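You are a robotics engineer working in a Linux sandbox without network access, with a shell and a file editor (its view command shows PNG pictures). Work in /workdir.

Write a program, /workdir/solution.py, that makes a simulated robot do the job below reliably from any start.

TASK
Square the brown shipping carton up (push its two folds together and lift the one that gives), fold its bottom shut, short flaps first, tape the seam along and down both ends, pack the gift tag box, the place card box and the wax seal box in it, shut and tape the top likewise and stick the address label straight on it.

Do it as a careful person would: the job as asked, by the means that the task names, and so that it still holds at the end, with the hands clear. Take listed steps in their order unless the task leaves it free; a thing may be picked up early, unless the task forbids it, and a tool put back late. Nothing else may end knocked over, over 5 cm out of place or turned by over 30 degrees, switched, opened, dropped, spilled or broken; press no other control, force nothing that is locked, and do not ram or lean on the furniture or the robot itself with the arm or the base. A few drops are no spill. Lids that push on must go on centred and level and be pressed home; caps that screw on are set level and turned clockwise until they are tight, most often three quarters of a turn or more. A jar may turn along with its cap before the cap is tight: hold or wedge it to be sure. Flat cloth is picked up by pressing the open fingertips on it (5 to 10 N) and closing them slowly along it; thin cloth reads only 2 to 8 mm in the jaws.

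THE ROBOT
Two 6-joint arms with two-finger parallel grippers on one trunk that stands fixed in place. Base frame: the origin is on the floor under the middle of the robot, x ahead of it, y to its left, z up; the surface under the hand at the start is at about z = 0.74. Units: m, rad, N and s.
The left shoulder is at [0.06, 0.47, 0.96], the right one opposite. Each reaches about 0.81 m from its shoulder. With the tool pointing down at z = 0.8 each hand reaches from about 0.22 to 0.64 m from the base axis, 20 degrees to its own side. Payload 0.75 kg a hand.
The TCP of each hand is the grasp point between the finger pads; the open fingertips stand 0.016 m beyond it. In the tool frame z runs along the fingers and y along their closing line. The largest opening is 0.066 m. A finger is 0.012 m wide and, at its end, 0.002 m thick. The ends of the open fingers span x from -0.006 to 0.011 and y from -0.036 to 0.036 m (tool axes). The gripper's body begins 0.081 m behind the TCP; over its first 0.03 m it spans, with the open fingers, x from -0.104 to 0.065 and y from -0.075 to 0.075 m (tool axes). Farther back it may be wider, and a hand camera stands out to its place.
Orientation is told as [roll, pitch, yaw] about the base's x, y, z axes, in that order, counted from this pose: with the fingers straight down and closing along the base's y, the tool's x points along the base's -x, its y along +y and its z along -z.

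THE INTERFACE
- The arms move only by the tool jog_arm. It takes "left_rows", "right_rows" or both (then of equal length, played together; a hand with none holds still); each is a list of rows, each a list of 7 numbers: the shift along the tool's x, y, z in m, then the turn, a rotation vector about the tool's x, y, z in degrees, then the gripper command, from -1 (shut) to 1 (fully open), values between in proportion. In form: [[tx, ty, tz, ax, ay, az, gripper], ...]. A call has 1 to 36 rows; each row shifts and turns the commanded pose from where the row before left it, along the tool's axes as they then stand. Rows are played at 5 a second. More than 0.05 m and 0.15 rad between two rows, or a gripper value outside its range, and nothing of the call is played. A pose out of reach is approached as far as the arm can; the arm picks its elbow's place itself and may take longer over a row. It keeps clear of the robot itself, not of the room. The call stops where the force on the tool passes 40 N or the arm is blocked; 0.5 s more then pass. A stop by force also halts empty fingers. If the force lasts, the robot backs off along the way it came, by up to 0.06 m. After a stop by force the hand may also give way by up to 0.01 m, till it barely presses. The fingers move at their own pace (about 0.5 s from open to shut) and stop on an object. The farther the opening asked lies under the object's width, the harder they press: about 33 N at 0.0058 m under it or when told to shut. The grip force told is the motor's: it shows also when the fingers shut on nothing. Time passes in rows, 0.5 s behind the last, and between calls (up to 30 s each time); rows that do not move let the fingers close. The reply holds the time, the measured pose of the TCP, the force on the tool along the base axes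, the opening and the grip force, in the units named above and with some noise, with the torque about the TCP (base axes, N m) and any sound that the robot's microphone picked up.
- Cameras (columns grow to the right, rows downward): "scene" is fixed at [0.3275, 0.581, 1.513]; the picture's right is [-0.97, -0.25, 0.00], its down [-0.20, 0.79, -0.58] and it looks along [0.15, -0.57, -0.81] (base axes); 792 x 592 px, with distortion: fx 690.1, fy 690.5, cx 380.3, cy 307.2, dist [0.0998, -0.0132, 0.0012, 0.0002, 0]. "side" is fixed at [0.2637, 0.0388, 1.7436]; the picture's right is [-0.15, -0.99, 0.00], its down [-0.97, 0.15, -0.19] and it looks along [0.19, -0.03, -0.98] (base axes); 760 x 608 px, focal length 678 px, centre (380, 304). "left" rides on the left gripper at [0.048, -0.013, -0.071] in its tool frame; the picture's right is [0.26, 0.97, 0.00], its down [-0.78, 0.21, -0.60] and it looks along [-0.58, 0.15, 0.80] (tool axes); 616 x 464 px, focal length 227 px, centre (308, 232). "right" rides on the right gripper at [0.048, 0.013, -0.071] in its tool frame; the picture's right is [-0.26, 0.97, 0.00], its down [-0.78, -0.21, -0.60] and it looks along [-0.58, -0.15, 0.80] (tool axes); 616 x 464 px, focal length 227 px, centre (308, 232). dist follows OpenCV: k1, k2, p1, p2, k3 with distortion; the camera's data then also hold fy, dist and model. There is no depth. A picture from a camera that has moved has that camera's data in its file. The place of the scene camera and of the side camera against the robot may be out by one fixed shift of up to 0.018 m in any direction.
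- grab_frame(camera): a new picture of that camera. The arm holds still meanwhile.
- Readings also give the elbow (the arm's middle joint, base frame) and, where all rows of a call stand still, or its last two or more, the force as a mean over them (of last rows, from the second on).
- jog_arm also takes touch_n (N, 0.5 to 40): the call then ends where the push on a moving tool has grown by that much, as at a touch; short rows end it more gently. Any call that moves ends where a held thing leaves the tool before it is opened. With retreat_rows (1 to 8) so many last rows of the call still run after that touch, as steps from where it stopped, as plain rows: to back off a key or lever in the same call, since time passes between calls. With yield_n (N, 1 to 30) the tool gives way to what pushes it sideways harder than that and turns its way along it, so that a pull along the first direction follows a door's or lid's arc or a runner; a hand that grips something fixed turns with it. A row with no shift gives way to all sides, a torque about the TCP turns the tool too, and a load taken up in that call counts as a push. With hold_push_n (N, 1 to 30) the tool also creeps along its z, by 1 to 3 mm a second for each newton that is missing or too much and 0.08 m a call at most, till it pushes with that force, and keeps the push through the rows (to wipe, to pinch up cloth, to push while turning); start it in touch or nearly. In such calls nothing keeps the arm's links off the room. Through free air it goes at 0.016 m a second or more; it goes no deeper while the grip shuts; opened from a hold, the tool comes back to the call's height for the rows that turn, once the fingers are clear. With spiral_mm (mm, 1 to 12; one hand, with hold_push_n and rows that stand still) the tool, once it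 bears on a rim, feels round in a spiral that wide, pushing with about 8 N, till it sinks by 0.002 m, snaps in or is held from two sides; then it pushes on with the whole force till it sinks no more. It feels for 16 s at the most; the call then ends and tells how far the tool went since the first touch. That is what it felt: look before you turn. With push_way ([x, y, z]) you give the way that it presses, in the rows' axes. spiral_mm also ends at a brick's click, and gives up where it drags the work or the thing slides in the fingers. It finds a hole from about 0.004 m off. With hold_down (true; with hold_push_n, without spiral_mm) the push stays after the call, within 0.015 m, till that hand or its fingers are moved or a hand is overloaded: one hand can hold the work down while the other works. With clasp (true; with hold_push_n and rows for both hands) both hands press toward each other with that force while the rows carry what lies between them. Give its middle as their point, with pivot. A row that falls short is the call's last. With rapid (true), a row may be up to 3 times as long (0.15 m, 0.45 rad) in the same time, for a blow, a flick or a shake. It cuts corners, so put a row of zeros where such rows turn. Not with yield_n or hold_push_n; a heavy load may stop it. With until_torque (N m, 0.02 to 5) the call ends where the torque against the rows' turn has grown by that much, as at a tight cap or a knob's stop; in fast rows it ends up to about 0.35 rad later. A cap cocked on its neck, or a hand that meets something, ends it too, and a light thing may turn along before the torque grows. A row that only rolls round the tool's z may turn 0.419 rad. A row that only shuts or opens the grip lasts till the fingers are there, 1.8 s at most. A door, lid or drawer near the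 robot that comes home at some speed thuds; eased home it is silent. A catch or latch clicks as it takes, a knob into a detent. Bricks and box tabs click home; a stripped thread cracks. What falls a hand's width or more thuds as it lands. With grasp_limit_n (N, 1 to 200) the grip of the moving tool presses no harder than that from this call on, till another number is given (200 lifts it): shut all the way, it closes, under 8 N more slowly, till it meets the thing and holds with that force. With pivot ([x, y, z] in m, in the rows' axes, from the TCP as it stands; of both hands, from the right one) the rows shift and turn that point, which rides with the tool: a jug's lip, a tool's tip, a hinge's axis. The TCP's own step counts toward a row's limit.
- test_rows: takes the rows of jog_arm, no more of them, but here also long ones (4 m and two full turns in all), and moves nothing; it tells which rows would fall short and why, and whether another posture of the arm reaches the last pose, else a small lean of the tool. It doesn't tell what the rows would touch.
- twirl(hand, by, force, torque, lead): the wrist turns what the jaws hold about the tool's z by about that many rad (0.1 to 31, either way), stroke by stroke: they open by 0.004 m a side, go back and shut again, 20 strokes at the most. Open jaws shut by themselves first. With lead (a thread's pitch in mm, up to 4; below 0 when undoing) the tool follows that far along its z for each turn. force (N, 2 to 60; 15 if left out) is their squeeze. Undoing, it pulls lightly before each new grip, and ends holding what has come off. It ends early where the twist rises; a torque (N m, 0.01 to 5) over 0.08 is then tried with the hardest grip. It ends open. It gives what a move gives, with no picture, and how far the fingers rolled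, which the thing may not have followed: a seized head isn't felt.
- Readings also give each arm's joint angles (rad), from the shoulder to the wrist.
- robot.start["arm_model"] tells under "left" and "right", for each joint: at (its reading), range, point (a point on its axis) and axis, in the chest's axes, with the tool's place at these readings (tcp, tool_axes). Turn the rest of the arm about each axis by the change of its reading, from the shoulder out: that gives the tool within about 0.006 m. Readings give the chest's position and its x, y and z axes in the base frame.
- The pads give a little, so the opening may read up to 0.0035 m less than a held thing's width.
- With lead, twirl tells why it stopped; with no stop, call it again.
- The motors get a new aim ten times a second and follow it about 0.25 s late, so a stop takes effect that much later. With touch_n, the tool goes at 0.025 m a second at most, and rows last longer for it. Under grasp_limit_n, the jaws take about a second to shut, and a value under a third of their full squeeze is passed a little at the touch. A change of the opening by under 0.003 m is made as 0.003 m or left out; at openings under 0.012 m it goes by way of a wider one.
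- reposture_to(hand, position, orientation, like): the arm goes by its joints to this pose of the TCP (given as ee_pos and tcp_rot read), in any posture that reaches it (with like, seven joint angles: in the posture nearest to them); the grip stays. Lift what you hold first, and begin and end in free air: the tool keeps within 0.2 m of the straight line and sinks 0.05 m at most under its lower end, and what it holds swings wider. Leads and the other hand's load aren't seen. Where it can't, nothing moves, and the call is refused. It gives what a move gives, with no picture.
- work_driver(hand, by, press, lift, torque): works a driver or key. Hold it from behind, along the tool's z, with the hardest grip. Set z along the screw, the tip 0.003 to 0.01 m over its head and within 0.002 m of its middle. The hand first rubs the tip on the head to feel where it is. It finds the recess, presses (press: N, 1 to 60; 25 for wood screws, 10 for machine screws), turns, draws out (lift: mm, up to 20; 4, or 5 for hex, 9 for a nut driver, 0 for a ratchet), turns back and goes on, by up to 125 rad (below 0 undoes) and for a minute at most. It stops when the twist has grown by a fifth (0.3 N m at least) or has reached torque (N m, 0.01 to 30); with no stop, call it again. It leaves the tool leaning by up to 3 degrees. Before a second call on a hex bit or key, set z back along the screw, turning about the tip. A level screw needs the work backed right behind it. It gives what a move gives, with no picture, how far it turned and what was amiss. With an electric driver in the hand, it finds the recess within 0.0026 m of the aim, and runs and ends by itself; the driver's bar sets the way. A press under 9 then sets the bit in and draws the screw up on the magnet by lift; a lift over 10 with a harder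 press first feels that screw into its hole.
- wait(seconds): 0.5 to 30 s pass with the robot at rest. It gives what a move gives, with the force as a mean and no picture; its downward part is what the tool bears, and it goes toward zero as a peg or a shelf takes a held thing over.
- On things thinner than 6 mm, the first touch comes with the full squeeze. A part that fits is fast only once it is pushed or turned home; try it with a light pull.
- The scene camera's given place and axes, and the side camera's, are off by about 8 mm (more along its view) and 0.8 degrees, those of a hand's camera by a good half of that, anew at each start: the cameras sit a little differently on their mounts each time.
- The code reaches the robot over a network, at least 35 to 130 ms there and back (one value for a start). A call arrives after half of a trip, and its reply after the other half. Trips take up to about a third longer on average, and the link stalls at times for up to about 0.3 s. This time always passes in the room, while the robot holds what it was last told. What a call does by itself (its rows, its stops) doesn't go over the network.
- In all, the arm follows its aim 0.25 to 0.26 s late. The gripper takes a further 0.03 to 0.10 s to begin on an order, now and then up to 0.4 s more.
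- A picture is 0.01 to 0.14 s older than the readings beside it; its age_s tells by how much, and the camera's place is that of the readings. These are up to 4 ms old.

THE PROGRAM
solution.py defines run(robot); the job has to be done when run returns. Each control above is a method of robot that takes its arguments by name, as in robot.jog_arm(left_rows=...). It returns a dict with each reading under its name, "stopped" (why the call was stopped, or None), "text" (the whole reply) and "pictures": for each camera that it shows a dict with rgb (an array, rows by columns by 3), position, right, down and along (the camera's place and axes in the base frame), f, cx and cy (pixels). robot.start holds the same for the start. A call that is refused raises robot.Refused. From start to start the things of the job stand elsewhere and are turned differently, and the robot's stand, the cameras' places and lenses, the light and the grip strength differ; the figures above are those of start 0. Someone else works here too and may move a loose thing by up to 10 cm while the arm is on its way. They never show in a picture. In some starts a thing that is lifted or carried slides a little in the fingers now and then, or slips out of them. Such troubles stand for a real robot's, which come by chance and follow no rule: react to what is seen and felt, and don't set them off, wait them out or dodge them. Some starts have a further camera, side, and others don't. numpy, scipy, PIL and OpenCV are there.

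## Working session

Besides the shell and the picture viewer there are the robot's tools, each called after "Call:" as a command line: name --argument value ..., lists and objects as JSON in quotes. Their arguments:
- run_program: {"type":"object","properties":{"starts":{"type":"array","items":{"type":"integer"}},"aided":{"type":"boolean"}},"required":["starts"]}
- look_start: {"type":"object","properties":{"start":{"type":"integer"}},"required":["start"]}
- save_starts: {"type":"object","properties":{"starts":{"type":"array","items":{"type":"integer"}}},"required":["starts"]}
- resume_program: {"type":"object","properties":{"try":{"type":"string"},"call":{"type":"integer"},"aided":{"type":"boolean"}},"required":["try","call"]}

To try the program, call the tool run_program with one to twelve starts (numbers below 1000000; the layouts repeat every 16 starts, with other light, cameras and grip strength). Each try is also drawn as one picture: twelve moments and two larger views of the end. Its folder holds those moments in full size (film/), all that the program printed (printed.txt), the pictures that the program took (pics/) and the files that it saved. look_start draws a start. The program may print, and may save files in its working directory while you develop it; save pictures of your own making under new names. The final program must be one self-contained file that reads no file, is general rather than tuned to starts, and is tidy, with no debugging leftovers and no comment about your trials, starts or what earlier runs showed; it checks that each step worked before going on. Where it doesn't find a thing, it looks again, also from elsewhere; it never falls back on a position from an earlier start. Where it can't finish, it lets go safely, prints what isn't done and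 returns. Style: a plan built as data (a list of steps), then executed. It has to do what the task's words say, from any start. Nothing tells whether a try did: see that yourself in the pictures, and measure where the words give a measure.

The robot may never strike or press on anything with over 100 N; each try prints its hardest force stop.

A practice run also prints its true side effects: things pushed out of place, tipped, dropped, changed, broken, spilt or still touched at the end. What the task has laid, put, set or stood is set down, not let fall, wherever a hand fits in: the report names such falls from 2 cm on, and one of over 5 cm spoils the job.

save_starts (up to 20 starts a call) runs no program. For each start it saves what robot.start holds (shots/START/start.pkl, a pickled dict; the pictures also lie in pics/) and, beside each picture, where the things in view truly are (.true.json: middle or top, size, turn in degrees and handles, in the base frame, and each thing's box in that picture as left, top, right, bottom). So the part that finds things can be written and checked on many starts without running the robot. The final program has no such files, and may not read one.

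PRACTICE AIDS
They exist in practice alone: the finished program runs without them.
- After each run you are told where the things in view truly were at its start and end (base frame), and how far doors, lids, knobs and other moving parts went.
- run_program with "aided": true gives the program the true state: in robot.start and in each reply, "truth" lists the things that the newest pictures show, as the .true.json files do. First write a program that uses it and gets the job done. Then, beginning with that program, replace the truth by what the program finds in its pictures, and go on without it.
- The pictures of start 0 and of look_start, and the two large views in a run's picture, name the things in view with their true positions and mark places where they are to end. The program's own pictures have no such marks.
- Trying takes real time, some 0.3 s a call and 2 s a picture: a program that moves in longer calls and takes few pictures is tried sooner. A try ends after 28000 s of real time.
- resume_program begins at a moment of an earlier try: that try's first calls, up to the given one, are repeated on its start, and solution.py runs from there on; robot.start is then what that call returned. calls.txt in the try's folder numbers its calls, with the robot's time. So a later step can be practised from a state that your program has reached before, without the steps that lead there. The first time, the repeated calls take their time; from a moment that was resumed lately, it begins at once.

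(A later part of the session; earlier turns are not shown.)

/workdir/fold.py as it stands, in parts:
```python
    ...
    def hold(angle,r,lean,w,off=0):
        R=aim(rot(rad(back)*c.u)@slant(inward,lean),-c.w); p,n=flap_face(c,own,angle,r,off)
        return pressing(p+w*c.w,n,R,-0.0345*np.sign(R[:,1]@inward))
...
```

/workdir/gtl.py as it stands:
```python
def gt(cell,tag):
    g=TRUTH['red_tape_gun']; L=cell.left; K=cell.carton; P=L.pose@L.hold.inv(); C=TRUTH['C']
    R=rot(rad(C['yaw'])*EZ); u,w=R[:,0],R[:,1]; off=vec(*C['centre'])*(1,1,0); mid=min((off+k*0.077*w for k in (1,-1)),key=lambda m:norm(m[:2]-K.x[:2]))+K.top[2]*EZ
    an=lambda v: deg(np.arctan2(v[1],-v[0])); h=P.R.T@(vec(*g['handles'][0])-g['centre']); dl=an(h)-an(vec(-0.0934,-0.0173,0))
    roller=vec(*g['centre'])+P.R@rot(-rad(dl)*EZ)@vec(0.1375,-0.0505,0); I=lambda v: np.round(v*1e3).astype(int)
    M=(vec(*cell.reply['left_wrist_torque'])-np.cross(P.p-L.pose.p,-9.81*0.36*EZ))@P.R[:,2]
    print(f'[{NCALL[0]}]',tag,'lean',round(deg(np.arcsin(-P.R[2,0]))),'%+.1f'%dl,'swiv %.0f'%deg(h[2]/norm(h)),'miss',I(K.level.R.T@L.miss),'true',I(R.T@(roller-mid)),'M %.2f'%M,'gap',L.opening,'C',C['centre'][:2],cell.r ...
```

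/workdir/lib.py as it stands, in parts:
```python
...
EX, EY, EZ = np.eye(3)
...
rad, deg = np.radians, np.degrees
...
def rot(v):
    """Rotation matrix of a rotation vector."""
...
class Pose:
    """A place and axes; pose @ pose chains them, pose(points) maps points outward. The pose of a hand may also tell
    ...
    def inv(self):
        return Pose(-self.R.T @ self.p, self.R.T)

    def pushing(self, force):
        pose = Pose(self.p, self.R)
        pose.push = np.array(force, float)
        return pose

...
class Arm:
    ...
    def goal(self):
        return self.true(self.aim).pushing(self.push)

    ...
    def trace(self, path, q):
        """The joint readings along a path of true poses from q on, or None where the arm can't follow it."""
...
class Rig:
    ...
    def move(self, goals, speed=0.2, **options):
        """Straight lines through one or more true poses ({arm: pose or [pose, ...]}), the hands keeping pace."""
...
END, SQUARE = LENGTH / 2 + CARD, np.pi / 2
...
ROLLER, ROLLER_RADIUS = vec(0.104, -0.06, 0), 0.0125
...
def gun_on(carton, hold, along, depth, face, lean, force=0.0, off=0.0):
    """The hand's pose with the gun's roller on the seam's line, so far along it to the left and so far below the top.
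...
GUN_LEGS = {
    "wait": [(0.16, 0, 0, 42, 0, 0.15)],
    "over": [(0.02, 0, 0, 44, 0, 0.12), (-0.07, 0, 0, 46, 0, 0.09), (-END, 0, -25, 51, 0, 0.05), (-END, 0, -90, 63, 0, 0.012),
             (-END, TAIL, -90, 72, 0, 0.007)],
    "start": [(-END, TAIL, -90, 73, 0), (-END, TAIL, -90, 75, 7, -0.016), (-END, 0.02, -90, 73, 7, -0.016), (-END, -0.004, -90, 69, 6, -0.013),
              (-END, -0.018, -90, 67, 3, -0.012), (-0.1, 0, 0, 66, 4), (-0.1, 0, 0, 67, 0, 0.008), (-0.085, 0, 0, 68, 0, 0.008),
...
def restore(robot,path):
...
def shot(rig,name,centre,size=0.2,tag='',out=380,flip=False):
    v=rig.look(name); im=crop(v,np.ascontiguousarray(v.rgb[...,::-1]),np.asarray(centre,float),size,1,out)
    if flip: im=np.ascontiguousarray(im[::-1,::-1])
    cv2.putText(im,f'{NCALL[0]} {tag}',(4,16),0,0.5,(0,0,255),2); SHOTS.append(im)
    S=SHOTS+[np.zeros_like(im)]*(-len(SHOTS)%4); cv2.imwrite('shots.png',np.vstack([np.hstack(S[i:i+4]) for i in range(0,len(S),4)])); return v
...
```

```bash
cd /workdir; grep -v ">>" runs/091_start103/out.txt | cut -c1-220; cat src/l_tape.py
```

```text
[178] A[22, 15, -8] off lean 22 +0.5 swiv -0 miss [ 1 -1 -5] true [-127   -4   -7] M 0.05 gap 0.0219 C [0.337, 0.022] 
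[179] A lean 23 +4.6 swiv -0 miss [ -2  -1 -10] true [-126   -8  -23] M -0.30 gap 0.0227 C [0.337, 0.022] 
[180] A lean 24 +7.0 swiv 0 miss [-3  0 -9] true [-126   -9  -29] M -0.36 gap 0.0234 C [0.337, 0.022] 
[181] A lean 24 +9.4 swiv 0 miss [ -3  -1 -11] true [-125  -12  -38] M -0.42 gap 0.0243 C [0.337, 0.022] 
[182] A lean 23 +11.6 swiv -1 miss [-1 -1 -9] true [-126  -16  -55] M -0.38 gap 0.0249 C [0.337, 0.022] 
[183] A away lean 33 +11.1 swiv -1 miss [ 1  0 -4] true [-119   -4   43] M 0.21 gap 0.0249 C [0.337, 0.022] 
[186] B[22, 0, -14] off lean 23 +4.1 swiv -8 miss [ 0  0 -2] true [-135  -11  -15] M -0.08 gap 0.0226 C [0.337, 0.022] 
[187] B lean 23 +6.7 swiv -9 miss [ 1 -3 -3] true [-130  -15  -23] M -0.23 gap 0.0233 C [0.337, 0.022] 
[188] B lean 23 +8.8 swiv -9 miss [ 0 -3 -5] true [-128  -17  -30] M -0.25 gap 0.024 C [0.337, 0.022] 
[189] B lean 24 +10.7 swiv -10 miss [ 0 -3 -6] true [-127  -18  -37] M -0.37 gap 0.0246 C [0.337, 0.022] 
[190] B lean 24 +12.5 swiv -11 miss [ 0 -4 -6] true [-128  -21  -56] M -0.39 gap 0.025 C [0.337, 0.022] 
[191] B away lean 33 +12.0 swiv -11 miss [ 2 -2 -5] true [-123  -13   43] M -0.05 gap 0.025 C [0.337, 0.022] 
[194] C[22, 20, -14] off lean 22 +10.6 swiv -6 miss [-1  1 -6] true [-145  -21  -30] M 0.03 gap 0.0248 C [0.337, 0.022] 
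[195] C lean 22 +11.4 swiv -6 miss [ 4 -5 -4] true [-133  -27  -30] M -0.05 gap 0.0248 C [0.337, 0.022] 
[196] C lean 22 +11.0 swiv -6 miss [ 2 -4 -5] true [-128  -25  -31] M -0.09 gap 0.0248 C [0.337, 0.022] 
[197] C lean 23 +11.5 swiv -5 miss [ -3  -3 -11] true [-129  -24  -39] M -0.38 gap 0.0248 C [0.337, 0.022] 
[198] C lean 23 +12.4 swiv -7 miss [-3 -1 -8] true [-128  -25  -53] M -0.28 gap 0.025 C [0.337, 0.022] 
[199] C away lean 33 +12.5 swiv -6 miss [ 0  1 -5] true [-125   -7   41] M 0.16 gap 0.0251 C [0.337, 0.022] 
[202] D[14, 12, -12] off lean 15 +12.2 swiv -8 miss [-1  0 -5] true [-147  -21  -39] M -0.05 gap 0.0251 C [0.337, 0.022] 
[203] D lean 15 +12.2 swiv -8 miss [ 4 -4 -4] true [-132  -25  -37] M -0.12 gap 0.0251 C [0.337, 0.022] 
[204] D lean 15 +12.3 swiv -9 miss [ 3 -5 -5] true [-127  -25  -39] M -0.19 gap 0.025 C [0.337, 0.022] 
[205] D lean 16 +12.2 swiv -9 miss [ -2  -2 -11] true [-126  -24  -46] M -0.38 gap 0.0251 C [0.337, 0.022] 
[206] D lean 16 +13.3 swiv -9 miss [ -2  -3 -10] true [-127  -25  -62] M -0.51 gap 0.0253 C [0.337, 0.022] 
[207] D away lean 33 +12.7 swiv -10 miss [ 0  2 -5] true [-127   -8   41] M 0.15 gap 0.0254 C [0.337, 0.022] 
# ---------------------------------------------------------------- taping a seam

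TAIL = 0.044
GUN_HOLD = tips_at(vec(-0.072, -0.0276, -0.0155), aim(slant(EX, 42), -EX))


def straightened(hold):
    """The hold on the gun with its handle flat between the pads."""
    return Pose(hold.p * (1, 0, 1) + GUN_HOLD.p * EY, rot(rotvec(hold.R @ GUN_HOLD.R.T) * EY) @ GUN_HOLD.R)


def gun_on(carton, hold, along, depth, face, lean, force=0.0, off=0.0):
    """The hand's pose with the gun's roller on the seam's line, so far along it to the left and so far below the top.
    face is -90 on the right end, 0 on the top and 90 on the left end; lean is the gun's slope."""
    ahead = -carton.u
    normal = ahead * np.sin(rad(face)) + EZ * np.cos(rad(face))
    nose, side = -(ahead * np.cos(rad(lean)) + EZ * np.sin(rad(lean))), np.cross(EZ, ahead)
    R = np.column_stack([nose, np.cross(side, nose), side])
    roller = carton.top + along * ahead - depth * EZ + (ROLLER_RADIUS + off) * normal
    return (Pose(roller - R @ ROLLER, R) @ hold).pushing(-force * normal + 0.2 * force * np.cross(side, normal))


# The gun's way, leg by leg: along, depth, face, lean, force and how far off the carton.
GUN_LEGS = {
    "wait": [(0.16, 0, 0, 42, 0, 0.15)],
    "over": [(0.02, 0, 0, 44, 0, 0.12), (-0.07, 0, 0, 46, 0, 0.09), (-END, 0, -25, 51, 0, 0.05), (-END, 0, -90, 63, 0, 0.012),
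             (-END, TAIL, -90, 72, 0, 0.007)],
    "start": [(-END, TAIL, -90, 73, 0), (-END, TAIL, -90, 75, 7, -0.016), (-END, 0.02, -90, 73, 7, -0.016), (-END, -0.004, -90, 69, 6, -0.013),
              (-END, -0.018, -90, 67, 3, -0.012), (-0.1, 0, 0, 66, 4), (-0.1, 0, 0, 67, 0, 0.008), (-0.085, 0, 0, 68, 0, 0.008),
              (-0.083, 0, 0, 69, 8, -0.002), (-0.05, 0, 0, 75, 8, -0.002)],
    "along": [(along, 0, 0, 79, 8, -0.002) for along in (-0.025, 0.02, 0.065, 0.105)] + [(0.1, 0, 0, lean, 4) for lean in (70, 60, 50, 40)],
    "edge": [(0.1, 0, 0, 31, 8, -0.006), (END + 0.005, 0, 0, 29, 8, -0.006), (END + 0.014, 0, 0, 28, 7, -0.003), (END + 0.022, 0.002, 0, 26, 4),
             (END, 0, 90, 25, 0, 0.006)],
    "down": [(END, 0.002, 90, 25, 4), *((END, depth, 90, 25, 10, -0.006) for depth in (0.003, 0.017, 0.031))],
    "cut": [(END, 0.031, 90, lean, 7, -0.004) for lean in (35, 41, 46, 51, 56)],
    "away": [(END, 0.036, 90, 48, 0, 0.02), (END, 0, 90, 45, 0, 0.025), (END, 0, 10, 42, 0, 0.1)]}

HOLDER_ASIDE = [(0.014, 0), (0.014, 0.014), (-0.042, 0.014), (-0.042, 0), (-0.042, 0, 8)]      # across, height and force


def gun_legs(carton, arm, hold):
    """The tracks of the gun's legs, and by how much of the allowed slack the gun has to be turned askew."""
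    path = [gun_on(carton, hold, *where) for leg in GUN_LEGS.values() for where in leg]
    track, worst = arm.bend(path, hold.inv()(ROLLER), carton.level.R @ np.diag(rad(vec(4, 2, 8))))
    entries = iter(zip(track, (pose.push for pose in path)))
    return {name: [next(entries) for _ in leg] for name, leg in GUN_LEGS.items()}, worst


def flat_on(carton, along, turn, across, height, force=0.0):
    """The pose in which the back of the shut fingers lies flat across the seam."""
    way = rot(rad(turn) * EZ) @ carton.w
    R = aim(slant(way, 70), EZ)
    return Pose(carton.top - along * carton.u + across * carton.w + height * EZ - R @ vec(-0.001, 0, 0.016), R).pushing(-force * EZ)


def shutting_path(carton, along, turn):
    """The fingers come down flat on both long flaps, and go with the far one's edge till both are shut."""
    first = min(carton.flaps[2], rad(70))
    path = [flat_on(carton, along, turn, 0.014 + FLAP * (1 - np.sin(a)), FLAP * np.cos(a), 14 * (a - first) / (np.pi / 2 - first))
            for a in np.linspace(first, np.pi / 2, 5)]
    return [path[0] + (0.04 * EZ - 0.06 * carton.w), path[0] + 0.018 * EZ] + path


def backstop(carton, off, force=0.0):
    """The pose in which the open fingertips bear on the right end, either side of the tape."""
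    R = aim(slant(-carton.u, 55), EZ)
    return tips_at(carton.top + (END + 0.003 + off) * carton.u - 0.035 * EZ, R).pushing(-force * carton.u)


def taping_costs(cell, carton, sites):
    """The gun has to be turned askew where the seam runs too straight away from the left shoulder or begins too far from
    it, and where it runs so far across that the wrist would be straight."""
    x, y = (sites[:, :2] - shoulder("left")[:2]).T
    distance, across = np.hypot(x, y), deg(np.arctan2(y, x) - sites[:, 2])
    askew = np.maximum(2.9 - 0.09 * across + 30 * (distance - 0.54) + 8.7 * (carton.top[2] - 0.909), 0.1 * across - 1.6)
    gun = [gun_on(carton, GUN_HOLD, *where) @ GUN_HOLD.inv() for where in (GUN_LEGS["over"][-1], GUN_LEGS["down"][-1], GUN_LEGS["away"][0])]
    hands = [(cell.right, flat_on(carton, 0.035, 0, across, 0)) for across in (0.014, -0.042)]
    cost = site_costs(cell, carton.folded(90, 90, 90, 90), sites, hands, [block for pose in gun for block in placed(pose, GUN.blocks)])
    return cost + 0.6 * np.maximum(0, askew) ** 3 + lack(distance - 0.47, 0.04) + lack(sites[:, 0] - 0.35, 0.05)


def holder_way(cell, legs):
    """The way for the hand that holds the flaps shut, out of the way of the gun's arm, and its along and turn."""
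    arm, carton, found = cell.right, cell.carton, []
    passing = [block for q, _ in legs["over"][-3:] + legs["start"][::2] for block in arm_blocks(cell.left, q)]
    for place in product((0.035, 0.015, 0.055), (0, -10, 10, 20, -20)):
        way = Way(arm, [shutting_path(carton, *place) + [flat_on(carton, *place, -0.042, 0)]], cell.obstacles("carton"), 0.45)
        if way.path:
            room = clearance(passing, arm_blocks(arm, arm.trace(way.path, way.q)[-2]))
            found.append((min(0.012, room) + 0.05 * way.ease - 0.0001 * len(found), way, place))
    if not found:
        raise Trouble("the flaps are out of reach")
    return max(found, key=lambda f: f[0])[1:]


def peering_way(cell, arm):
    """To where an open hand's camera sees the end of the carton on its side, and the top."""
    inward, arm.grip = arm.side * cell.carton.u, 1.0
    end = cell.carton.top - END * inward
    axes = [aim(slant(rot(rad(turn) * EZ) @ inward, lean), EZ) for lean in (50, 38) for turn in (0, 25, -25)]
    return Way(arm, [[backed(tips_at(end, R), 0.14)] * 2 for R in axes], cell.obstacles())


def tape_shares(carton, views):
    """How much tape shows along the seam and down the right and the left end."""
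    def share(points, normal):
        points = carton.top + np.array(points) @ carton.level.R.T
        facing = [view for view in views if unit(view.pose.p - points.mean(0)) @ normal > 0.25]
        return np.max([np.zeros(len(points))] + [agreement([view], is_tape, points) for view in facing], 0).mean()

    seam = [(along, across, 0) for along in np.arange(-0.09, 0.091, 0.01) for across in (-0.012, 0.012)]
    ends = [[(k * END, across, -depth) for depth in (0.01, 0.018, 0.026, 0.034) for across in (-0.01, 0, 0.01)] for k in (1, -1)]
    return share(seam, EZ), share(ends[0], carton.u), share(ends[1], -carton.u)


def run_tape(cell):
    """The right hand holds the flaps shut and then backs the carton, while the left one runs the gun up the right end,
    along the seam and down the left end, and tilts it till the blade cuts."""
    left, right = cell.left, cell.right
    cell.check_hold(left)
    cell.carry(left, "tape gun", straightened(left.hold))
    legs, right.grip = gun_legs(cell.carton, left, left.hold)[0], -1.0
    cell.travel({left: legs["wait"][0][0]})
    holder, place = holder_way(cell, legs)
    cell.approach("carton", holder)
    right.point = vec(-0.008, 0, -0.002)
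    cell.move({right: holder.path[2:-1]}, 0.05)
    carton, support = cell.carton.folded(90, 90, 90, 90).fitted(cell.views(), WIDE)
    legs, askew = gun_legs(carton, left, left.hold)
    if support < SEEN or askew > 2.5:
        raise Trouble("the carton is not shut, or not where the gun can be run over it")
    cell.things["carton"] = carton
    cell.glide({left: legs["over"][:-2]}, 0.15)
    cell.settle(left)
    cell.glide({left: legs["over"][-2:]}, 0.08)
    cell.taped.add(carton.stance)
    cell.glide({left: legs["start"]}, 0.033)
    cell.move({right: [flat_on(carton, *place, *where) for where in HOLDER_ASIDE]}, 0.08)
    cell.glide({left: legs["along"]}, 0.05)
    cell.move({right: right.goal + 0.04 * EZ}, 0.1)
    right.point, right.grip = TIP, 1.0
    stop = Way(right, [[backstop(carton, 0.04) + 0.07 * EZ, backstop(carton, 0.015), backstop(carton, 0, 1)]])
    cell.begin(stop)
    cell.move({right: stop.path[2]}, 0.04)
    cell.glide({left: legs["edge"]}, 0.03)
    cell.settle(left)
    cell.glide({left: legs["down"], right: [(right.aim, -force * carton.u) for force in (2, 6)]}, 0.03)
    for tilt in legs["cut"]:
        cell.glide({left: [tilt]}, 0.06)
        if "snap" in cell.reply.get("heard", ""):
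            break
    cell.glide({left: legs["away"][:1], right: [(right.aim, np.zeros(3))]}, 0.06)
    cell.glide({left: legs["away"][1:]}, 0.12)
    cell.move({right: stop.path[1::-1]})


def tape_seam(cell):
    """Takes the gun, tapes the seam, puts the gun back and looks at the tape."""
    left = cell.left
    carton = cell.known("carton", cell.carton.folded(42, 88, 42, 88), cell.carton.folded(90, 90, 90, 90))
    if carton.stance not in cell.taped and best_site(cell, carton, [taping_costs])[1] > 2 * DETOUR:
        if left.carried:
            put_back(cell, left)
        fold_long_flaps(cell)
    if not left.carried:
        leans = (0, 0), (6, 0), (-6, 0), (6, 6), (-12, 0), (12, 8), (18, 10)
        take(cell, left, "tape gun", [(GUN_HOLD, rad(vec(*lean, 0))) for lean in leans], 0.047, 200)
    run_tape(cell)
    put_back(cell, left)
    cell.begin(*(peering_way(cell, arm) for arm in cell.arms.values()))
    views = cell.views()
    seam, *ends = tape_shares(cell.locate(cell.carton, views=views), views)
    if seam < 0.85 or min(ends) < 0.7:
        raise Trouble("the tape does not run along the seam and down both ends")
```

View /workdir/runs/091_start103/shots.png

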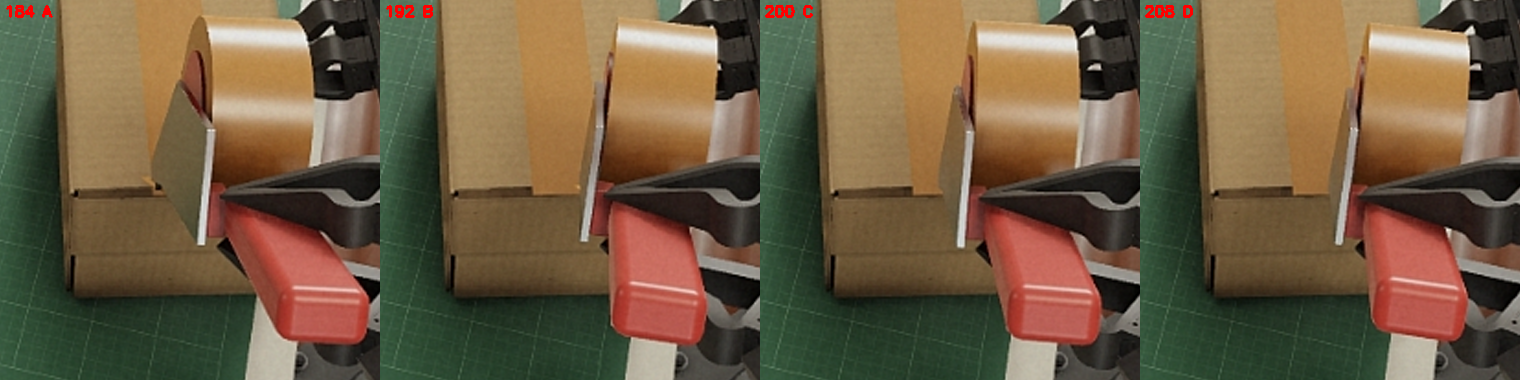

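```bash
cd /workdir; cat kl.py; cat src/c_rig.py
```

```text
from lib import *
cases=((86,103,183),(86,102,183),(86,104,227),(86,96,183),(86,109,255),(86,97,209),(86,97,482),(86,106,500),(86,98,427),(82,46,455),(82,40,493),(82,44,544))
cells=[restore(None,(run,n,st)) for run,st,n in cases]
for lean,psi,chi in ((25,0,0),(15,0,0),(8,0,0),(8,0,8),(8,10,8),(4,10,8),(4,20,8),(0,10,8),(0,20,8),(0,20,14),(0,30,8)):
    out=[]
    for cell in cells:
        c=cell.carton; arm=cell.left; worst=[]
        for depth in (0.005,0.045):
            P=gun_on(c,arm.hold,END,depth,90,lean); ro=(P@arm.hold.inv())(ROLLER)
            P=Pose(ro,rot(-rad(chi)*EZ)@rot(rad(psi)*c.u*-1))@Pose(-ro)@P
            q=min(inverse('left',P+-arm.error[6:9],arm.aim+arm.error[:6]),key=lambda q:np.abs(q-arm.aim-arm.error[:6]).max())-arm.error[:6]
            B=arm_blocks(arm,q)
            worst.append((deg(arm.ease(q)),min(99,1e3*clearance(B,cell.things['label feeder'].blocks())),min(99,1e3*clearance(B[:-1],cell.obstacles()[:3]))))
        out.append('%3d %3d %3d'%tuple(np.min(worst,0)))
    print('%2d %2d %2d:'%(lean,psi,chi),' |'.join(out), np.round(P.p-0.2*P.R[:,2],2))
# ---------------------------------------------------------------- moving the arms

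LAG = rad(vec(0.1, 0.8, 0.48, 0.25, 0.27, 0.2))         # how far friction keeps each joint behind its command
DROOP = rad(vec(0, 0.21, 0.3, 1.6, 1.6, 1.6))           # how far each joint sinks for 1 N m of the arm's own weight
GIVE = rad(vec(0.76, 0.18, 0.16, 0.85, 0.16, 3.0))      # how far each joint gives to 1 N m from outside
STRETCHED = vec(-9, -9, CRANK + 0.1, -9, -9, -9)
ERROR_SPREAD = np.r_[rad(vec(0.8, 0.5, 0.5, 3, 2, 3)), 0.012, 0.012, 0.002, [0.0035] * 3, [rad(0.5)] * 3]


def read_pose(reply, hand):
    return Pose(reply[hand + "_ee_pos"], Rotation.from_euler("xyz", reply[hand + "_tcp_rot"]).as_matrix() @ DOWN)


def grip_for(opening):
    return float(np.clip((opening - 0.002) / 0.032 - 1, -1, 1))


def tips_at(point, R):
    """The pose of the TCP that puts the middle of the fingertips at a point."""
    return Pose(point - R @ TIP, R)


class Arm:
    """One arm: how its true pose differs from its readings, and what to command to reach a true pose."""

    def __init__(self, hand, start):
        self.hand, self.side = hand, SIDE[hand]
        self.error = np.zeros(15)                       # joint offsets, shift of the base, shift and turn of the camera
        self.sightings = []
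        self.command = read_pose(start, hand)
        self.mount = self.command.inv() @ camera_pose(start["pictures"][hand])
        self.read(start)
        self.aim = self.q.copy()                        # the joint readings that the last row was meant to give
        self.trend, self.bias, self.adrift = np.zeros(6), np.zeros(6), False
        self.grip, self.push, self.point = 1.0, np.zeros(3), TIP
        self.carried, self.hold, self.pinching = None, Pose(), False
        self.grasp = self.lifted = None                 # the hold and the pose with which the thing left the table
        self.held, self.load = [], (0.0, np.zeros(3))   # the blocks of what it carries; their mass and its place

    def read(self, reply):
        rough = np.delete(reply[self.hand + "_joint angles"], 2)
        self.q = inverse(self.hand, read_pose(reply, self.hand), rough)[0]
        self.opening = reply[self.hand + "_finger_gap"]
        self.force = vec(*reply[self.hand + "_wrist_force"])

    def true(self, q, error=None):
        error = self.error if error is None else error
        return forward(self.hand, q + error[:6]) + error[6:9]

    def eye(self, error=None):
        error = self.error if error is None else error
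        return Pose(self.mount.p + error[9:12], rot(error[12:]) @ self.mount.R)

    @property
    def pose(self):
        return self.true(self.q)

    @property
    def goal(self):
        return self.true(self.aim).pushing(self.push)

    @property
    def miss(self):
        return self.pose(self.point) - self.goal(self.point)

    def postures(self, pose, near, margin=0.06):
        """The joint readings that give a true pose, the nearest to `near` first."""
        found = [q - self.error[:6] for q in inverse(self.hand, pose + -self.error[6:9], near + self.error[:6])]
        return [q for q in found if (q > Q_LOW + margin).all() and (q < Q_HIGH - margin).all() and q[2] > CRANK + 0.15]

    def trace(self, path, q):
        """The joint readings along a path of true poses from q on, or None where the arm can't follow it."""
        track = [q]
        for pose in path:
            found = self.postures(pose, track[-1])
            if not found or np.abs(found[0] - track[-1]).max() > 1.5:
                return None
            track.append(found[0])
        return track[1:]

    def bend(self, path, point, slack):
        """Smooth joint readings, clear of the joints' ends and of a straight wrist, that keep a point of the hand on a path of poses and let the
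        hand's axes give way where they must; slack is the matrix of how far they may turn. Returns them and the worst
        turn, as a multiple of the slack."""
        count, weight, best = len(path), np.linalg.inv(slack), (None, np.inf)
        smooth = np.kron(np.diff(np.eye(count), axis=0), np.eye(6)) / 0.35
        for q in inverse(self.hand, path[count // 2], self.aim):
            track, low, high = np.tile(q, (count, 1)), np.maximum(Q_LOW + 0.2, STRETCHED + 0.5), Q_HIGH - 0.2
            (low if q[4] > 0 else high)[4] = 0.2 * np.sign(q[4])
            for _ in range(30):
                outside = np.clip(track, low, high) - track
                normal = smooth.T @ smooth + np.diag(1e3 * (outside != 0).ravel() + 1.0)
                pull, misses = 1e3 * outside.ravel() - smooth.T @ smooth @ track.ravel(), []
                for k, pose in enumerate(path):
                    points, axes, tcp = chain(self.hand, track[k] + self.error[:6])
                    rates = np.vstack([np.cross(axes, tcp(point) - points).T / 0.001, weight @ axes.T])
                    misses.append(np.r_[(pose(point) - tcp(point) - self.error[6:9]) / 0.001, weight @ rotvec(pose.R @ tcp.R.T)])
                    normal[6 * k:6 * k + 6, 6 * k:6 * k + 6] += rates.T @ rates
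                    pull[6 * k:6 * k + 6] += rates.T @ misses[-1]
                step = np.linalg.solve(normal, pull).reshape(count, 6)
                track = track + step / np.maximum(1, np.abs(step).max(1, keepdims=True) / 0.25)
                if np.abs(step).max() < 0.004:
                    break
            best = min(best, (track, np.abs(misses).max()), key=lambda b: b[1])
        return best

    def ease(self, q):
        """How far, in rad, the arm is from its joints' ends, from full stretch and from a straight wrist."""
        ends = np.minimum(q - Q_LOW, Q_HIGH - q).min(-1)
        return np.min([ends, 0.6 * (q[..., 2] - CRANK - 0.1), np.abs(q[..., 4]), np.abs(q[..., 4] + self.error[4])], 0)

    def sag(self, q):
        """How far the joints give under the arm's own weight, the load and the push that is asked for."""
        points, axes, tcp = chain(self.hand, q)

        def torque(at, force, joints=6):
            return (np.cross(at - points, force) * axes).sum(1) * (np.arange(6) < joints)

        weight = -9.81 * EZ
        own = torque(points[2], 0.7 * weight, 2) + torque(points[3], 0.5 * weight, 3) + torque(tcp((-0.015, 0, -0.12)), 0.3 * weight)
        return DROOP * own + GIVE * (torque(tcp(self.load[1]), self.load[0] * weight) - torque(tcp(self.point), self.push)) + self.bias

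    def ask(self, q):
        """What to command for the joints to come to rest at q."""
        self.trend = np.clip(self.trend + (q - self.aim) / rad(0.12), -1, 1)
        return np.clip(q - self.sag(q) + LAG * self.trend, np.maximum(Q_LOW + 0.01, STRETCHED), Q_HIGH - 0.01)

    def row(self, q, push):
        self.push = push
        command = forward(self.hand, self.ask(q))
        step = self.command.inv() @ command
        shift, turn = step.p, rotvec(step.R)
        shift, turn = shift * min(1, 0.0495 / (norm(shift) + 1e-12)), turn * min(1, 0.149 / (norm(turn) + 1e-12))
        self.command, self.aim = self.command @ Pose(shift, rot(turn)), q
        return [float(x) for x in (*shift, *deg(turn), self.grip)]

    def calibrate(self, q, pose, information):
        """Takes in one sighting of the camera's true pose at the joint readings q."""
        floor = np.diag([0.0005 ** 2] * 3 + [0.002 ** 2] * 3)
        weight = np.linalg.cholesky(np.linalg.inv(np.linalg.inv(information) + floor)).T
        self.sightings.append((q, pose, weight))

        def misses(x):
            out = []
            for q, seen, weight in self.sightings:
                eye = self.true(q, x * ERROR_SPREAD) @ self.eye(x * ERROR_SPREAD)
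                out.append(weight @ np.r_[seen.p - eye.p, rotvec(seen.R @ eye.R.T)])
            return np.concatenate(out)

        fit = least_squares(lambda x: np.r_[misses(x), x], self.error / ERROR_SPREAD, loss="soft_l1", f_scale=2.0)
        self.error = fit.x * ERROR_SPREAD
        return np.abs(misses(fit.x)).max()


class Rig:
    """Both arms and all cameras, in the frame in which the mat lies where it was first seen."""

    def __init__(self, robot):
        self.robot, self.reply = robot, robot.start
        self.arms = {hand: Arm(hand, robot.start) for hand in SIDE}
        self.left, self.right = self.arms["left"], self.arms["right"]
        self.fixed = {name: camera_pose(p) for name, p in robot.start["pictures"].items() if name not in SIDE}
        self.white = {name: vec(5.45, 0, 0.02) for name in robot.start["pictures"]}
        self.mat = None

    def call(self, control, **arguments):
        self.reply = getattr(self.robot, control)(**arguments)
        for arm in self.arms.values():
            arm.read(self.reply)
        return self.reply

    def look(self, name):
        picture = self.robot.grab_frame(camera=name)["pictures"][name]
        if name in self.fixed:
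            return View(name, picture, self.fixed[name], self.white[name])
        arm = self.arms[name]
        q = inverse(name, camera_pose(picture) @ arm.mount.inv(), arm.q)[0]
        view = View(name, picture, arm.true(q) @ arm.eye(), self.white[name])
        view.q = q
        return view

    def play(self, tracks, **options):
        """Plays tracks ({arm: [(q, push), ...]}) together, a row for each entry."""
        count = max(len(track) for track in tracks.values())
        for first in range(0, count, 36):
            rows = {arm.hand + "_rows": [arm.row(*track[min(k, len(track) - 1)]) for k in range(first, min(count, first + 36))]
                    for arm, track in tracks.items()}
            reply = self.call("jog_arm", **rows, **options)
            if reply["stopped"] or "out of reach" in reply["text"]:
                for arm in tracks:
                    arm.aim, arm.push, arm.adrift = arm.q.copy(), np.zeros(3), True
                    arm.command = forward(arm.hand, arm.q if reply["stopped"] else arm.ask(arm.q))
                raise Trouble("a move was cut short: " + (reply["stopped"] or "out of reach"))

    def glide(self, tracks, speed=np.inf, **options):
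        """Plays tracks together, with more rows between their entries where one would be too long or too fast."""
        fine = {arm: [] for arm in tracks}
        for k in range(max(len(track) for track in tracks.values())):
            ends = {arm: (fine[arm][-1] if k else (arm.aim, arm.push), track[min(k, len(track) - 1)]) for arm, track in tracks.items()}
            marks = np.linspace(0, 1, 2 + int(max(np.abs(b[0] - a[0]).max() for a, b in ends.values()) / 0.1))
            rows = np.r_[0, np.cumsum(np.max([rows_needed(arm, a, b, marks, speed) for arm, (a, b) in ends.items()], 0) + 1e-6)]
            for t in np.interp(np.linspace(0, rows[-1], int(rows[-1] - 1e-3) + 2)[1:], rows, marks):
                for arm, (a, b) in ends.items():
                    fine[arm].append((a[0] + (b[0] - a[0]) * t, a[1] + (b[1] - a[1]) * t))
        self.play(fine, **options)

    def move(self, goals, speed=0.2, **options):
        """Straight lines through one or more true poses ({arm: pose or [pose, ...]}), the hands keeping pace."""
        goals = {arm: [arm.goal] + (goal if isinstance(goal, list) else [goal]) for arm, goal in goals.items()}
        paths = {arm: [] for arm in goals}
        for k in range(1, max(len(goal) for goal in goals.values())):
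            ends = {arm: (goal[min(k - 1, len(goal) - 1)], goal[min(k, len(goal) - 1)]) for arm, goal in goals.items()}
            parts = max(1, *(int(np.ceil(max(d, a / 4) * 5 / speed - 1e-6)) for d, a in (p.gap(q) for p, q in ends.values())))
            for arm, (a, b) in ends.items():
                paths[arm] += [a.toward(b, (j + 1) / parts) for j in range(parts)]
        tracks = {arm: arm.trace(path, arm.aim) for arm, path in paths.items()}
        if None in tracks.values():
            raise Trouble("a hand can't follow its path")
        self.glide({arm: list(zip(tracks[arm], (pose.push for pose in paths[arm]))) for arm in paths}, **options)

    def swing(self, routes):
        """Goes by the joints through free air ({arm: [q, ...]})."""
        self.glide({arm: [(q, np.zeros(3)) for q in route] for arm, route in routes.items()})

    def sync(self, arm, q):
        """Goes by the joints to q, and leaves the commanded pose known exactly."""
        arm.push = np.zeros(3)
        command = forward(arm.hand, arm.ask(q))
        try:
            self.call("reposture_to", hand=arm.hand, position=command.p.tolist(), like=np.insert(q, 2, 0).tolist(),
                      orientation=Rotation.from_matrix(command.R @ DOWN).as_euler("xyz").tolist())
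            arm.command, arm.aim, arm.adrift = command, q, False
        except self.robot.Refused:
            self.swing({arm: [q]})

    def stay(self, arms, rows=1, **options):
        self.play({arm: [(arm.aim, arm.push)] * rows for arm in arms}, **options)

    def settle(self, *arms):
        """In free air: learns by how much the joints have missed their aim, and makes up for it."""
        for arm in arms:
            miss = arm.q - arm.aim
            arm.bias += miss * np.where(miss * arm.trend < 0, 1.0, 0.7)
            arm.trend = np.where(np.abs(miss) > rad(0.15), -np.sign(miss), arm.trend)
        self.stay(arms)

    def grip(self, arm, opening, rows=3, **options):
        arm.grip = grip_for(opening)
        self.stay([arm], rows, **options)


def rows_needed(arm, a, b, marks, speed):
    """How many rows a straight move of the joints takes from mark to mark. Near full stretch the joints' friction reads
    as a great force, so the arm has to rise and fold slowly there."""
    qs, rows = a[0] + (b[0] - a[0]) * marks[:, None], []
    poses, step = [forward(arm.hand, q) for q in qs], qs[1] - qs[0]
    for q, here, there in zip(qs, poses, poses[1:]):
        distance, turn = here.gap(there)
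        pace = max(norm(there(arm.point) - here(arm.point)), turn / 4) * 5 / speed
        folding = max(step[2], -2 * step[1]) / (0.01 * np.exp(max(0, q[2] + step[2] / 2 - 0.76) / 0.14))
        rows.append(max(distance / 0.044, turn / 0.135, pace, folding, np.abs(step).max() / 0.25, norm(b[1] - a[1]) * marks[1] / 5))
    return rows


# ---------------------------------------------------------------- calibration

# camera's place from the mat's middle (y to the hand's own side), height over the table, and the wrist's roll
SIGHTINGS = [(-0.13, 0.22, 0.36, 0.6), (-0.04, 0.14, 0.27, 2.3), (-0.17, 0.05, 0.27, 1.2), (-0.2, 0.15, 0.24, -0.8),
             (-0.02, 0.25, 0.30, -1.9), (-0.12, 0.1, 0.33, -0.2), (-0.1, 0.2, 0.3, 1.7)]


def parked(arm):
    return vec(0.25, -0.45, 1.75, 0, 1.75, 0.25)


def gaze(arm, eye, target, roll):
    """Joint readings that put the hand's camera at `eye`, looking at `target`, with the wrist rolled about so."""
    poses = [Pose(eye, aim(target - eye, heading(a))) @ arm.eye().inv() for a in np.arange(0, 2 * np.pi, 0.2)]
    found = [q for pose in poses for q in arm.postures(pose, arm.aim, 0.15) if q[2] > 0.55 and q[4] > 0.25 and abs(q[3]) < 1.4]
    return min(found, key=lambda q: abs(q[5] - roll), default=None)


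def calibrate(rig):
    for arm in rig.arms.values():
        rig.sync(arm, parked(arm))
    views = [rig.look(name) for name in rig.fixed]
    rig.mat = find_mat(views)
    if rig.mat is None:
        raise Trouble("the mat is not to be seen")
    for view in views:
        if align_to_mat(view, rig.mat, 0.012, 0.015, (25, 12, 6, 3, 2)) is not None:
            rig.fixed[view.name] = view.pose
        rig.white[view.name] = table_white(view, rig.mat)
    for arm in rig.arms.values():
        for x, y, z, roll in SIGHTINGS:
            q = gaze(arm, rig.mat + vec(x, y * arm.side, z), rig.mat + vec(-0.02, 0.03 * arm.side, 0), roll)
            if q is None:
                continue
            rig.sync(arm, q)
            view = rig.look(arm.hand)
            information = align_to_mat(view, rig.mat, 0.02, 0.06, (45, 25, 12, 6, 3, 2))
            if information is not None and view.grid_marks > 50:
                rig.white[arm.hand] = table_white(view, rig.mat)
                worst = arm.calibrate(view.q, view.pose, information)
                if len(arm.sightings) >= 5 and worst < 4:
                    break
        rig.sync(arm, parked(arm))
        if len(arm.sightings) < 3:
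            raise Trouble(f"the {arm.hand} hand's camera can't be set against the mat")
```

```bash
cd /workdir; cat src/f_cell.py; grep -n "GUN\|ROLLER" src/d_models.py src/e_shapes.py
```

```text
# ---------------------------------------------------------------- getting about

FAINT, SEEN, SURE = 0.25, 0.42, 0.68                    # shares of an outline that hint at a thing, show it, and leave no doubt


def slant(toward, degrees):
    """The direction that leans so far from straight down."""
    return np.asarray(toward) * np.sin(rad(degrees)) - EZ * np.cos(rad(degrees))


def outward(arm, point):
    """The level direction from an arm's shoulder to a point."""
    return unit((point - shoulder(arm.hand)) * (1, 1, 0))


def pressing(point, normal, R, finger=0.0):
    """The pose in which the shut fingertips, or the one so far along y, just touch a face at that point."""
    return tips_at(point + normal * (np.abs(normal @ R)[:2] @ (0.005, 0.0015 if finger else 0.003)) - finger * R[:, 1], R)


def backed(pose, by):
    """The pose drawn back along the fingers."""
    return pose + -by * pose.R[:, 2]


def eased(path):
    """The poses without their pushes."""
    return [pose.pushing(np.zeros(3)) for pose in path]


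def joint_route(start, end, first, last):
    """A route of the joints on which the arm is raised so far at first and at last. Rows can't take the wrist through its
    straight pose, so the middle leg is a hop over that, or else has no length."""
    a, b = start - first * np.eye(6)[1], end - last * np.eye(6)[1]
    crossing = a[4] * b[4] < 0
    middle, hop = a + (a[4] / (a[4] - b[4]) if crossing else 0.5) * (b - a), 0.15 * crossing * np.sign(a[4]) * np.eye(6)[4]
    return [start, a, middle + hop, middle - hop, b, end]


class Way:
    """Of several paths of poses for an arm, the one that it follows with the most ease, and its posture at the start."""

    def __init__(self, arm, paths, obstacles=(), enough=0.3, postures=2):
        self.arm, self.path, self.q, self.ease, self.choice = arm, None, None, -np.inf, None
        for k, path in enumerate(paths):
            for q in arm.postures(path[0], arm.aim)[:postures]:
                track = arm.trace(path, q)
                if track is None:
                    continue
                ease = min(enough, *arm.ease(np.array(track))) - 0.003 * np.abs(q - arm.aim).sum() - 0.04 * k / len(paths)
                if obstacles and ease > self.ease:
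                    ease += 20 * min(0, *(clearance(arm_blocks(arm, q), obstacles) - 0.008 for q in track))
                if ease > self.ease:
                    self.path, self.q, self.ease, self.choice = path, q, ease, k


class Cell(Rig):
    """The rig, and what is known of the things on the table."""

    def __init__(self, robot):
        super().__init__(robot)
        self.things, self.doubted, self.taped = {}, set(), set()

    @property
    def carton(self):
        return self.things["carton"]

    @property
    def edge(self):
        """Where the table begins, a little before the mat."""
        return self.mat[0] - 0.235

    @property
    def table(self):
        return [span((self.edge - 0.02, 1), (-1, 1), (0.5, TABLE))]

    def obstacles(self, *but):
        """The blocks of the robot's body, the leaflet behind the mat and the things that lie about, but for those named."""
        x, y, _ = self.mat
        but += (self.left.carried, self.right.carried)
        blocks = placed(Pose((self.left.error[6:9] + self.right.error[6:9]) / 2), BODY) + [span((x + 0.245, x + 0.5), (y - 0.25, y + 0.25), (0.7, 1.0))]
        return blocks + [block for name, thing in self.things.items() if name not in but for block in thing.blocks()]

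    def travel(self, goals):
        """Goes through free air to joint readings ({arm: q}), with the arms raised on the way as far as is needed."""
        fixed = self.obstacles() + self.table

        def room(qs):
            left, right = (arm_blocks(arm, qs.get(arm, arm.aim)) for arm in (self.left, self.right))
            moving = (left if self.left in goals else []) + (right if self.right in goals else [])
            return min(clearance(moving, fixed), clearance(left, right))

        def least_room(routes):
            return min(room({arm: route[k] + (route[k + 1] - route[k]) * t for arm, route in routes.items()})
                       for k, count in enumerate((3, 6, 1, 6, 3)) for t in (np.arange(count) + 0.5) / count)

        need, tried = min(0.03, room({}), room(goals)) - 0.003, []
        for raised in ((0, 0), (0, 0.2), (0.2, 0), (0.2, 0.2), (0.2, 0.45), (0.45, 0.2), (0.45, 0.45), (0.7, 0.7)):
            routes = {arm: joint_route(arm.aim, q, *raised) for arm, q in goals.items()}
            tried.append((least_room(routes), routes))
            if tried[-1][0] >= need:
                break
        least, routes = max(tried, key=lambda t: t[0])
        if least < min(0, need) - 0.01:
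            raise Trouble("there is no clear way for the arms")
        hopping = [arm for arm, route in routes.items() if route[2][4] != route[3][4]]
        if hopping:
            self.swing({arm: route[1:3] for arm, route in routes.items()})
        for arm in hopping:
            self.sync(arm, routes[arm][3])
        self.swing({arm: route[4:] if hopping else [route[1], route[2], route[4], route[5]] for arm, route in routes.items()})

    def begin(self, *ways):
        """Takes the arms to the start of their ways and on to the second pose, where they settle."""
        if any(way.path is None for way in ways):
            raise Trouble("the work is out of reach")
        self.travel({way.arm: way.q for way in ways})
        self.move({way.arm: way.path[1] for way in ways})
        self.settle(*(way.arm for way in ways))

    def approach(self, name, *ways):
        """Begins the ways to a thing, looks at it once more, and shifts them to where it is now."""
        known = self.things[name]
        self.begin(*ways)
        thing, support = self.spot(self.views(), [known])
        distance, turn = known.level.gap(thing.level)
        if support >= SEEN:
            self.things[name] = thing
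        if support < SEEN or distance > 0.015 or turn > 0.15:
            self.move({way.arm: way.path[0] for way in ways})
            raise Trouble(f"the {name} is not where it was")
        for way in ways:
            way.path = [(thing.level @ known.level.inv() @ pose).pushing(pose.push) for pose in way.path]

    def watch(self, middle, spread=0.0, back=0.25):
        """Takes the hands, clear over everything, to where their cameras see a place, or one to either side of it."""
        goals = {}
        for arm in self.arms.values():
            place, foot = middle + arm.side * spread * EY, shoulder(arm.hand) * (1, 1, 0)
            toward = outward(arm, place)
            out = (place - foot) @ toward - back
            height = TABLE + (0.39 if arm.carried else 0.31)
            pose = tips_at(foot + np.clip(out, 0.24, 0.42) * toward + height * EZ, aim(slant(toward, 24), -toward))
            goals[arm] = arm.postures(pose, vec(0, 0, 0, 0, 1.3, 0))[0] if out < 0.55 else parked(arm)
        self.travel(goals)
        for arm in goals:
            if arm.adrift:
                self.sync(arm, arm.aim)

    def views(self, *names):
        """New pictures, of all cameras if none is named, in which the arms are marked."""
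        solids = corners([(pose, half + 0.003) for arm in self.arms.values() for pose, half in arm_blocks(arm, arm.q)])
        views = [self.look(name) for name in names or (*self.fixed, *SIDE)]
        for view in views:
            view.hide(solids)
        return views

    def screened(self, views, thing):
        """The views with the things marked that stand between their cameras and this one."""
        others = [other for name, other in self.things.items() if name not in (thing.name, "board", self.left.carried, self.right.carried)]
        return [view.behind([solid for other in others if norm(other.x[:2] - view.pose.p[:2]) < norm(thing.x[:2] - view.pose.p[:2])
                             for solid in corners(other.blocks())]) for view in views]

    def spot(self, views, guesses, within=0.13):
        """The best fit of a thing in any of the guessed states, where it was or within that distance, and its support.
        Between states whose outlines fit alike, the colours inside them decide."""
        if guesses[0].name in self.things:
            views = self.screened(views, guesses[0])
        fits = [guess.fitted(views, WIDE) for guess in guesses]
        best = max(fits, key=lambda fit: fit[1] + 12 * coverage(views, is_carton, corners(fit[0].blocks()))) if fits[1:] else fits[0]
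        if best[1] < SURE:
            x, y = guesses[0].x[:2]
            places = table_grid(np.arange(max(x - within, self.edge), min(x + within, self.mat[0] + 0.3), 0.02),
                                np.arange(max(y - within, -0.72), min(y + within, 0.72), 0.02), TABLE).reshape(-1, 3)
            best = max(best, find(views, guesses, places), key=lambda fit: fit[1])
        return best

    def locate(self, *guesses, views=None):
        """Finds a thing in one of the guessed states, looking from several places if need be."""
        name, place, best = guesses[0].name, guesses[0].level.p, (None, 0)
        for lookout in [None] * bool(views) + [(place,), (self.mat, 0.0, 0.45), (self.mat, 0.3), (place, 0.0, 0.12)]:
            if lookout:
                self.watch(*lookout)
                views = self.views()
            best = max(best, self.spot(views, guesses, 1.0), key=lambda fit: fit[1])
            if best[1] >= SEEN + 0.1:
                break
        if best[1] < SEEN:
            raise Trouble(f"the {name} is not to be seen")
        self.things[name] = best[0]
        self.doubted.discard(name)
        return best[0]

    def known(self, name, *states):
        """A thing as it was last seen. After any trouble it is looked for anew, also in these other states."""
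        return self.locate(self.things[name], *states) if name in self.doubted else self.things[name]

    def pinch(self, *arms):
        for arm in arms:
            arm.grip, arm.pinching = -1.0, True
        self.stay(arms, 3)

    def release(self, arms, opening):
        for arm in arms:
            arm.grip, arm.pinching = grip_for(opening), False
            self.carry(arm, None)
        self.stay(arms, 3, grasp_limit_n=200)

    def carry(self, arm, name, hold=Pose()):
        """Notes that an arm holds a thing, or nothing; hold is the pose of the TCP in the thing's frame."""
        kind = KINDS.get(name, NOTHING)
        arm.carried, arm.hold, arm.held = name, hold, placed(hold.inv(), kind.blocks)
        arm.load, arm.point = (kind.mass, hold.inv().p), hold.inv()(ROLLER) if kind is GUN else TIP

    def show_gun(self):
        """Holds the gun up between the arms, with its side toward the right hand's camera."""
        ahead, side = unit(vec(1, -1, -0.5)), heading(rad(-135))
        gun = Pose((0.44, 0.12, TABLE + 0.375), np.column_stack([ahead, np.cross(side, ahead), side]))
        toward = slant(heading(rad(70)), 65)
        eye = tips_at(gun.p - 0.15 * toward, aim(toward, -EZ))
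        self.travel({arm: arm.postures(pose, arm.aim)[0] for arm, pose in ((self.left, gun @ self.left.hold), (self.right, eye))})

    def check_hold(self, arm):
        """Looks how the thing that an arm carries lies in its fingers. The gun may also have pried them apart."""
        name, closing, pried = arm.carried, np.abs(arm.hold.R[:, 1]), arm.carried == "tape gun"
        if pried:
            self.show_gun()
        arm.held, spread = [], np.r_[0.006 - 0.0045 * closing, 0.012 + 0.07 * closing + 0.1 * pried * EZ]
        views, thing, support = self.views(*self.fixed, "right"), Thing(name, arm.pose @ arm.hold.inv()), FAINT
        for turn in (0, 0.25, -0.25):
            guess = Thing(name, arm.pose @ Pose(R=rot(turn * EY)) @ arm.hold.inv())
            thing, support = max((thing, support), guess.fitted(views, WIDE, spread, arm.hold.p), key=lambda fit: fit[1])
            if support >= SEEN:
                break
        self.carry(arm, name, thing.pose.inv() @ arm.pose)
        if abs(arm.opening - KINDS[name].width) > 0.008:
            raise Trouble(f"the {name} is not in the fingers as it should be")

    def recover(self):
        """After trouble: lets the carton go, notes what has been lost, and draws the hands back from the work."""
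        self.doubted = set(self.things)
        for arm in self.arms.values():
            if arm.pinching or (arm.carried and arm.opening < KINDS[arm.carried].width - 0.01):
                self.release([arm], 0.03)
            self.carry(arm, arm.carried, arm.hold)
            arm.push = np.zeros(3)
        for arm in sorted(self.arms.values(), key=lambda arm: not arm.carried):
            if self.things and clearance(arm_blocks(arm, arm.q), self.obstacles() + self.table) < 0.02:
                self.withdraw(arm)

    def withdraw(self, arm):
        """Draws a hand back along its fingers and up; where it can't go that way, the shoulder raises it."""
        back = backed(arm.pose, 0.04) + 0.005 * EZ
        for goal in (back, back + (0.07 * EZ - 0.02 * outward(arm, back.p))):
            for speed in (0.08, 0.04, 0.02):
                with suppress(Trouble):
                    self.move({arm: goal}, speed)
                    break
            else:
                self.glide({arm: [(arm.aim - 0.12 * np.eye(6)[1], np.zeros(3))]}, 0.05)


def survey(cell):
    """Finds all the things. The board lies under the boxes, turned as they are."""
    views = cell.views(*cell.fixed)
    cell.watch(cell.mat, 0.25)
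    views += cell.views(*SIDE)
    for name in ("tape gun", "label feeder", *BOXES):
        cell.locate(Thing(name).at(np.r_[cell.mat[:2], 0]), views=views)
    cell.locate(Carton("lying", np.r_[cell.mat[:2], -SQUARE, rad(2)]), views=views)
    boxes = np.array([cell.things[name].x for name in BOXES])
    cell.things["board"] = Thing("board").at(np.r_[boxes[:, :2].mean(0), np.angle(np.exp(4j * boxes[:, 2]).sum()) / 4])
src/d_models.py:294:ROLLER, ROLLER_RADIUS = vec(0.104, -0.06, 0), 0.0125
src/d_models.py:296:GUN = Kind([(red_edge, [drum(0.038, 0.0255)]), (red_edge, corners([HANDLE])), (amber_edge, [drum(0.0538, -0.0255, 0.0255)])],
src/d_models.py:299:           + [HANDLE, (Pose((0.025, -0.032, 0), rot(rad(-7.3) * EZ)), vec(0.08, 0.02, 0.029)), (Pose(ROLLER), vec(0.012, 0.012, 0.029))],
src/d_models.py:309:KINDS = {"tape gun": GUN, "label feeder": FEEDER, "board": Kind(blocks=[span((-0.11, 0.11), (-0.11, 0.11), (0, 0.008))]),
```

```bash
cd /workdir; cat gtl.py > e92.py; cat >> e92.py <<'E'
RESUME=(86,175,103)
def skew(c,hold,P,psi,chi):
    ro=(P@hold.inv())(ROLLER)
    return (Pose(ro,rot(-rad(chi)*EZ)@rot(-rad(psi)*c.u))@Pose(-ro)@P).pushing(P.push)
def paths(c,hold,lean,psi,chi):
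    W=lambda d,f,off,l=lean,k=1: skew(c,hold,gun_on(c,hold,END,d,90,l,f,off),k*psi,k*chi)
    over=[gun_on(c,hold,0.1,0,0,38,0,0.012),skew(c,hold,gun_on(c,hold,END+0.022,0,0,22,0,0.012),psi/2,chi/2),W(0.0,0,0.008)]
    wall=[W(d,f,off) for f,off,d in ((4,-0.002,0.0),(4,-0.008,0.002),(4,-0.012,0.008),(4,-0.014,0.022))]
    cut=[W(0.026,4,-0.004,l,k) for l,k in ((25,0.6),(35,0.3),(41,0),(46,0),(51,0),(56,0))]
    return over,wall,cut,[gun_on(c,hold,*w) for w in GUN_LEGS['away']]
def main(cell):
    left,right,c=cell.left,cell.right,cell.carton; hold=left.hold
    cell.move({right:right.goal.pushing(-13*EZ)}); gt(cell,'start')
    over,wall,cut,away=paths(c,hold,11,15,-12)
    cell.move({left:over},0.06); gt(cell,'off')
    for w in wall: cell.move({left:w},0.04); gt(cell,'wall')
    for w in cut:
        cell.move({left:w},0.06); gt(cell,'cut')
        if 'snap' in cell.reply.get('heard',''): break
    cell.move({left:away},0.1); gt(cell,'away')
    shot(cell,'scene',c.top-END*c.u,0.25,'a')
E
./mk e92.py; python3 - <<'E'
import solution as S
from lib import *
cell=restore(None,(86,175,103)); c=cell.carton; a=cell.left
o,w,cut,aw=S.paths(c,a.hold,11,15,-12)
tr=a.trace(o+w+cut+aw,a.aim)
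print(None if tr is None else np.round(deg(np.array(tr))))
E
```

```text
[[  50.  -27.  138.  -75.   35.  -26.]
 [  43.  -37.  154.  -95.   29.   11.]
 [  51.  -28.  164. -110.   45.   51.]
 [  53.  -25.  162. -110.   46.   52.]
 [  54.  -23.  162. -110.   47.   53.]
 [  54.  -21.  161. -111.   49.   56.]
 [  54.  -16.  162. -115.   51.   62.]
 [  47.  -25.  155. -105.   35.   26.]
 [  48.  -25.  147.  -89.   33.   -3.]
 [  50.  -24.  144.  -86.   34.  -15.]
 [  52.  -22.  138.  -75.   38.  -28.]
 [  54.  -19.  133.  -67.   42.  -39.]
 [  56.  -16.  127.  -61.   47.  -48.]
 [  50.  -25.  141.  -74.   37.  -32.]
 [  48.  -31.  140.  -66.   36.  -40.]
 [  49.  -33.  122.  -46.   45.  -65.]]
```

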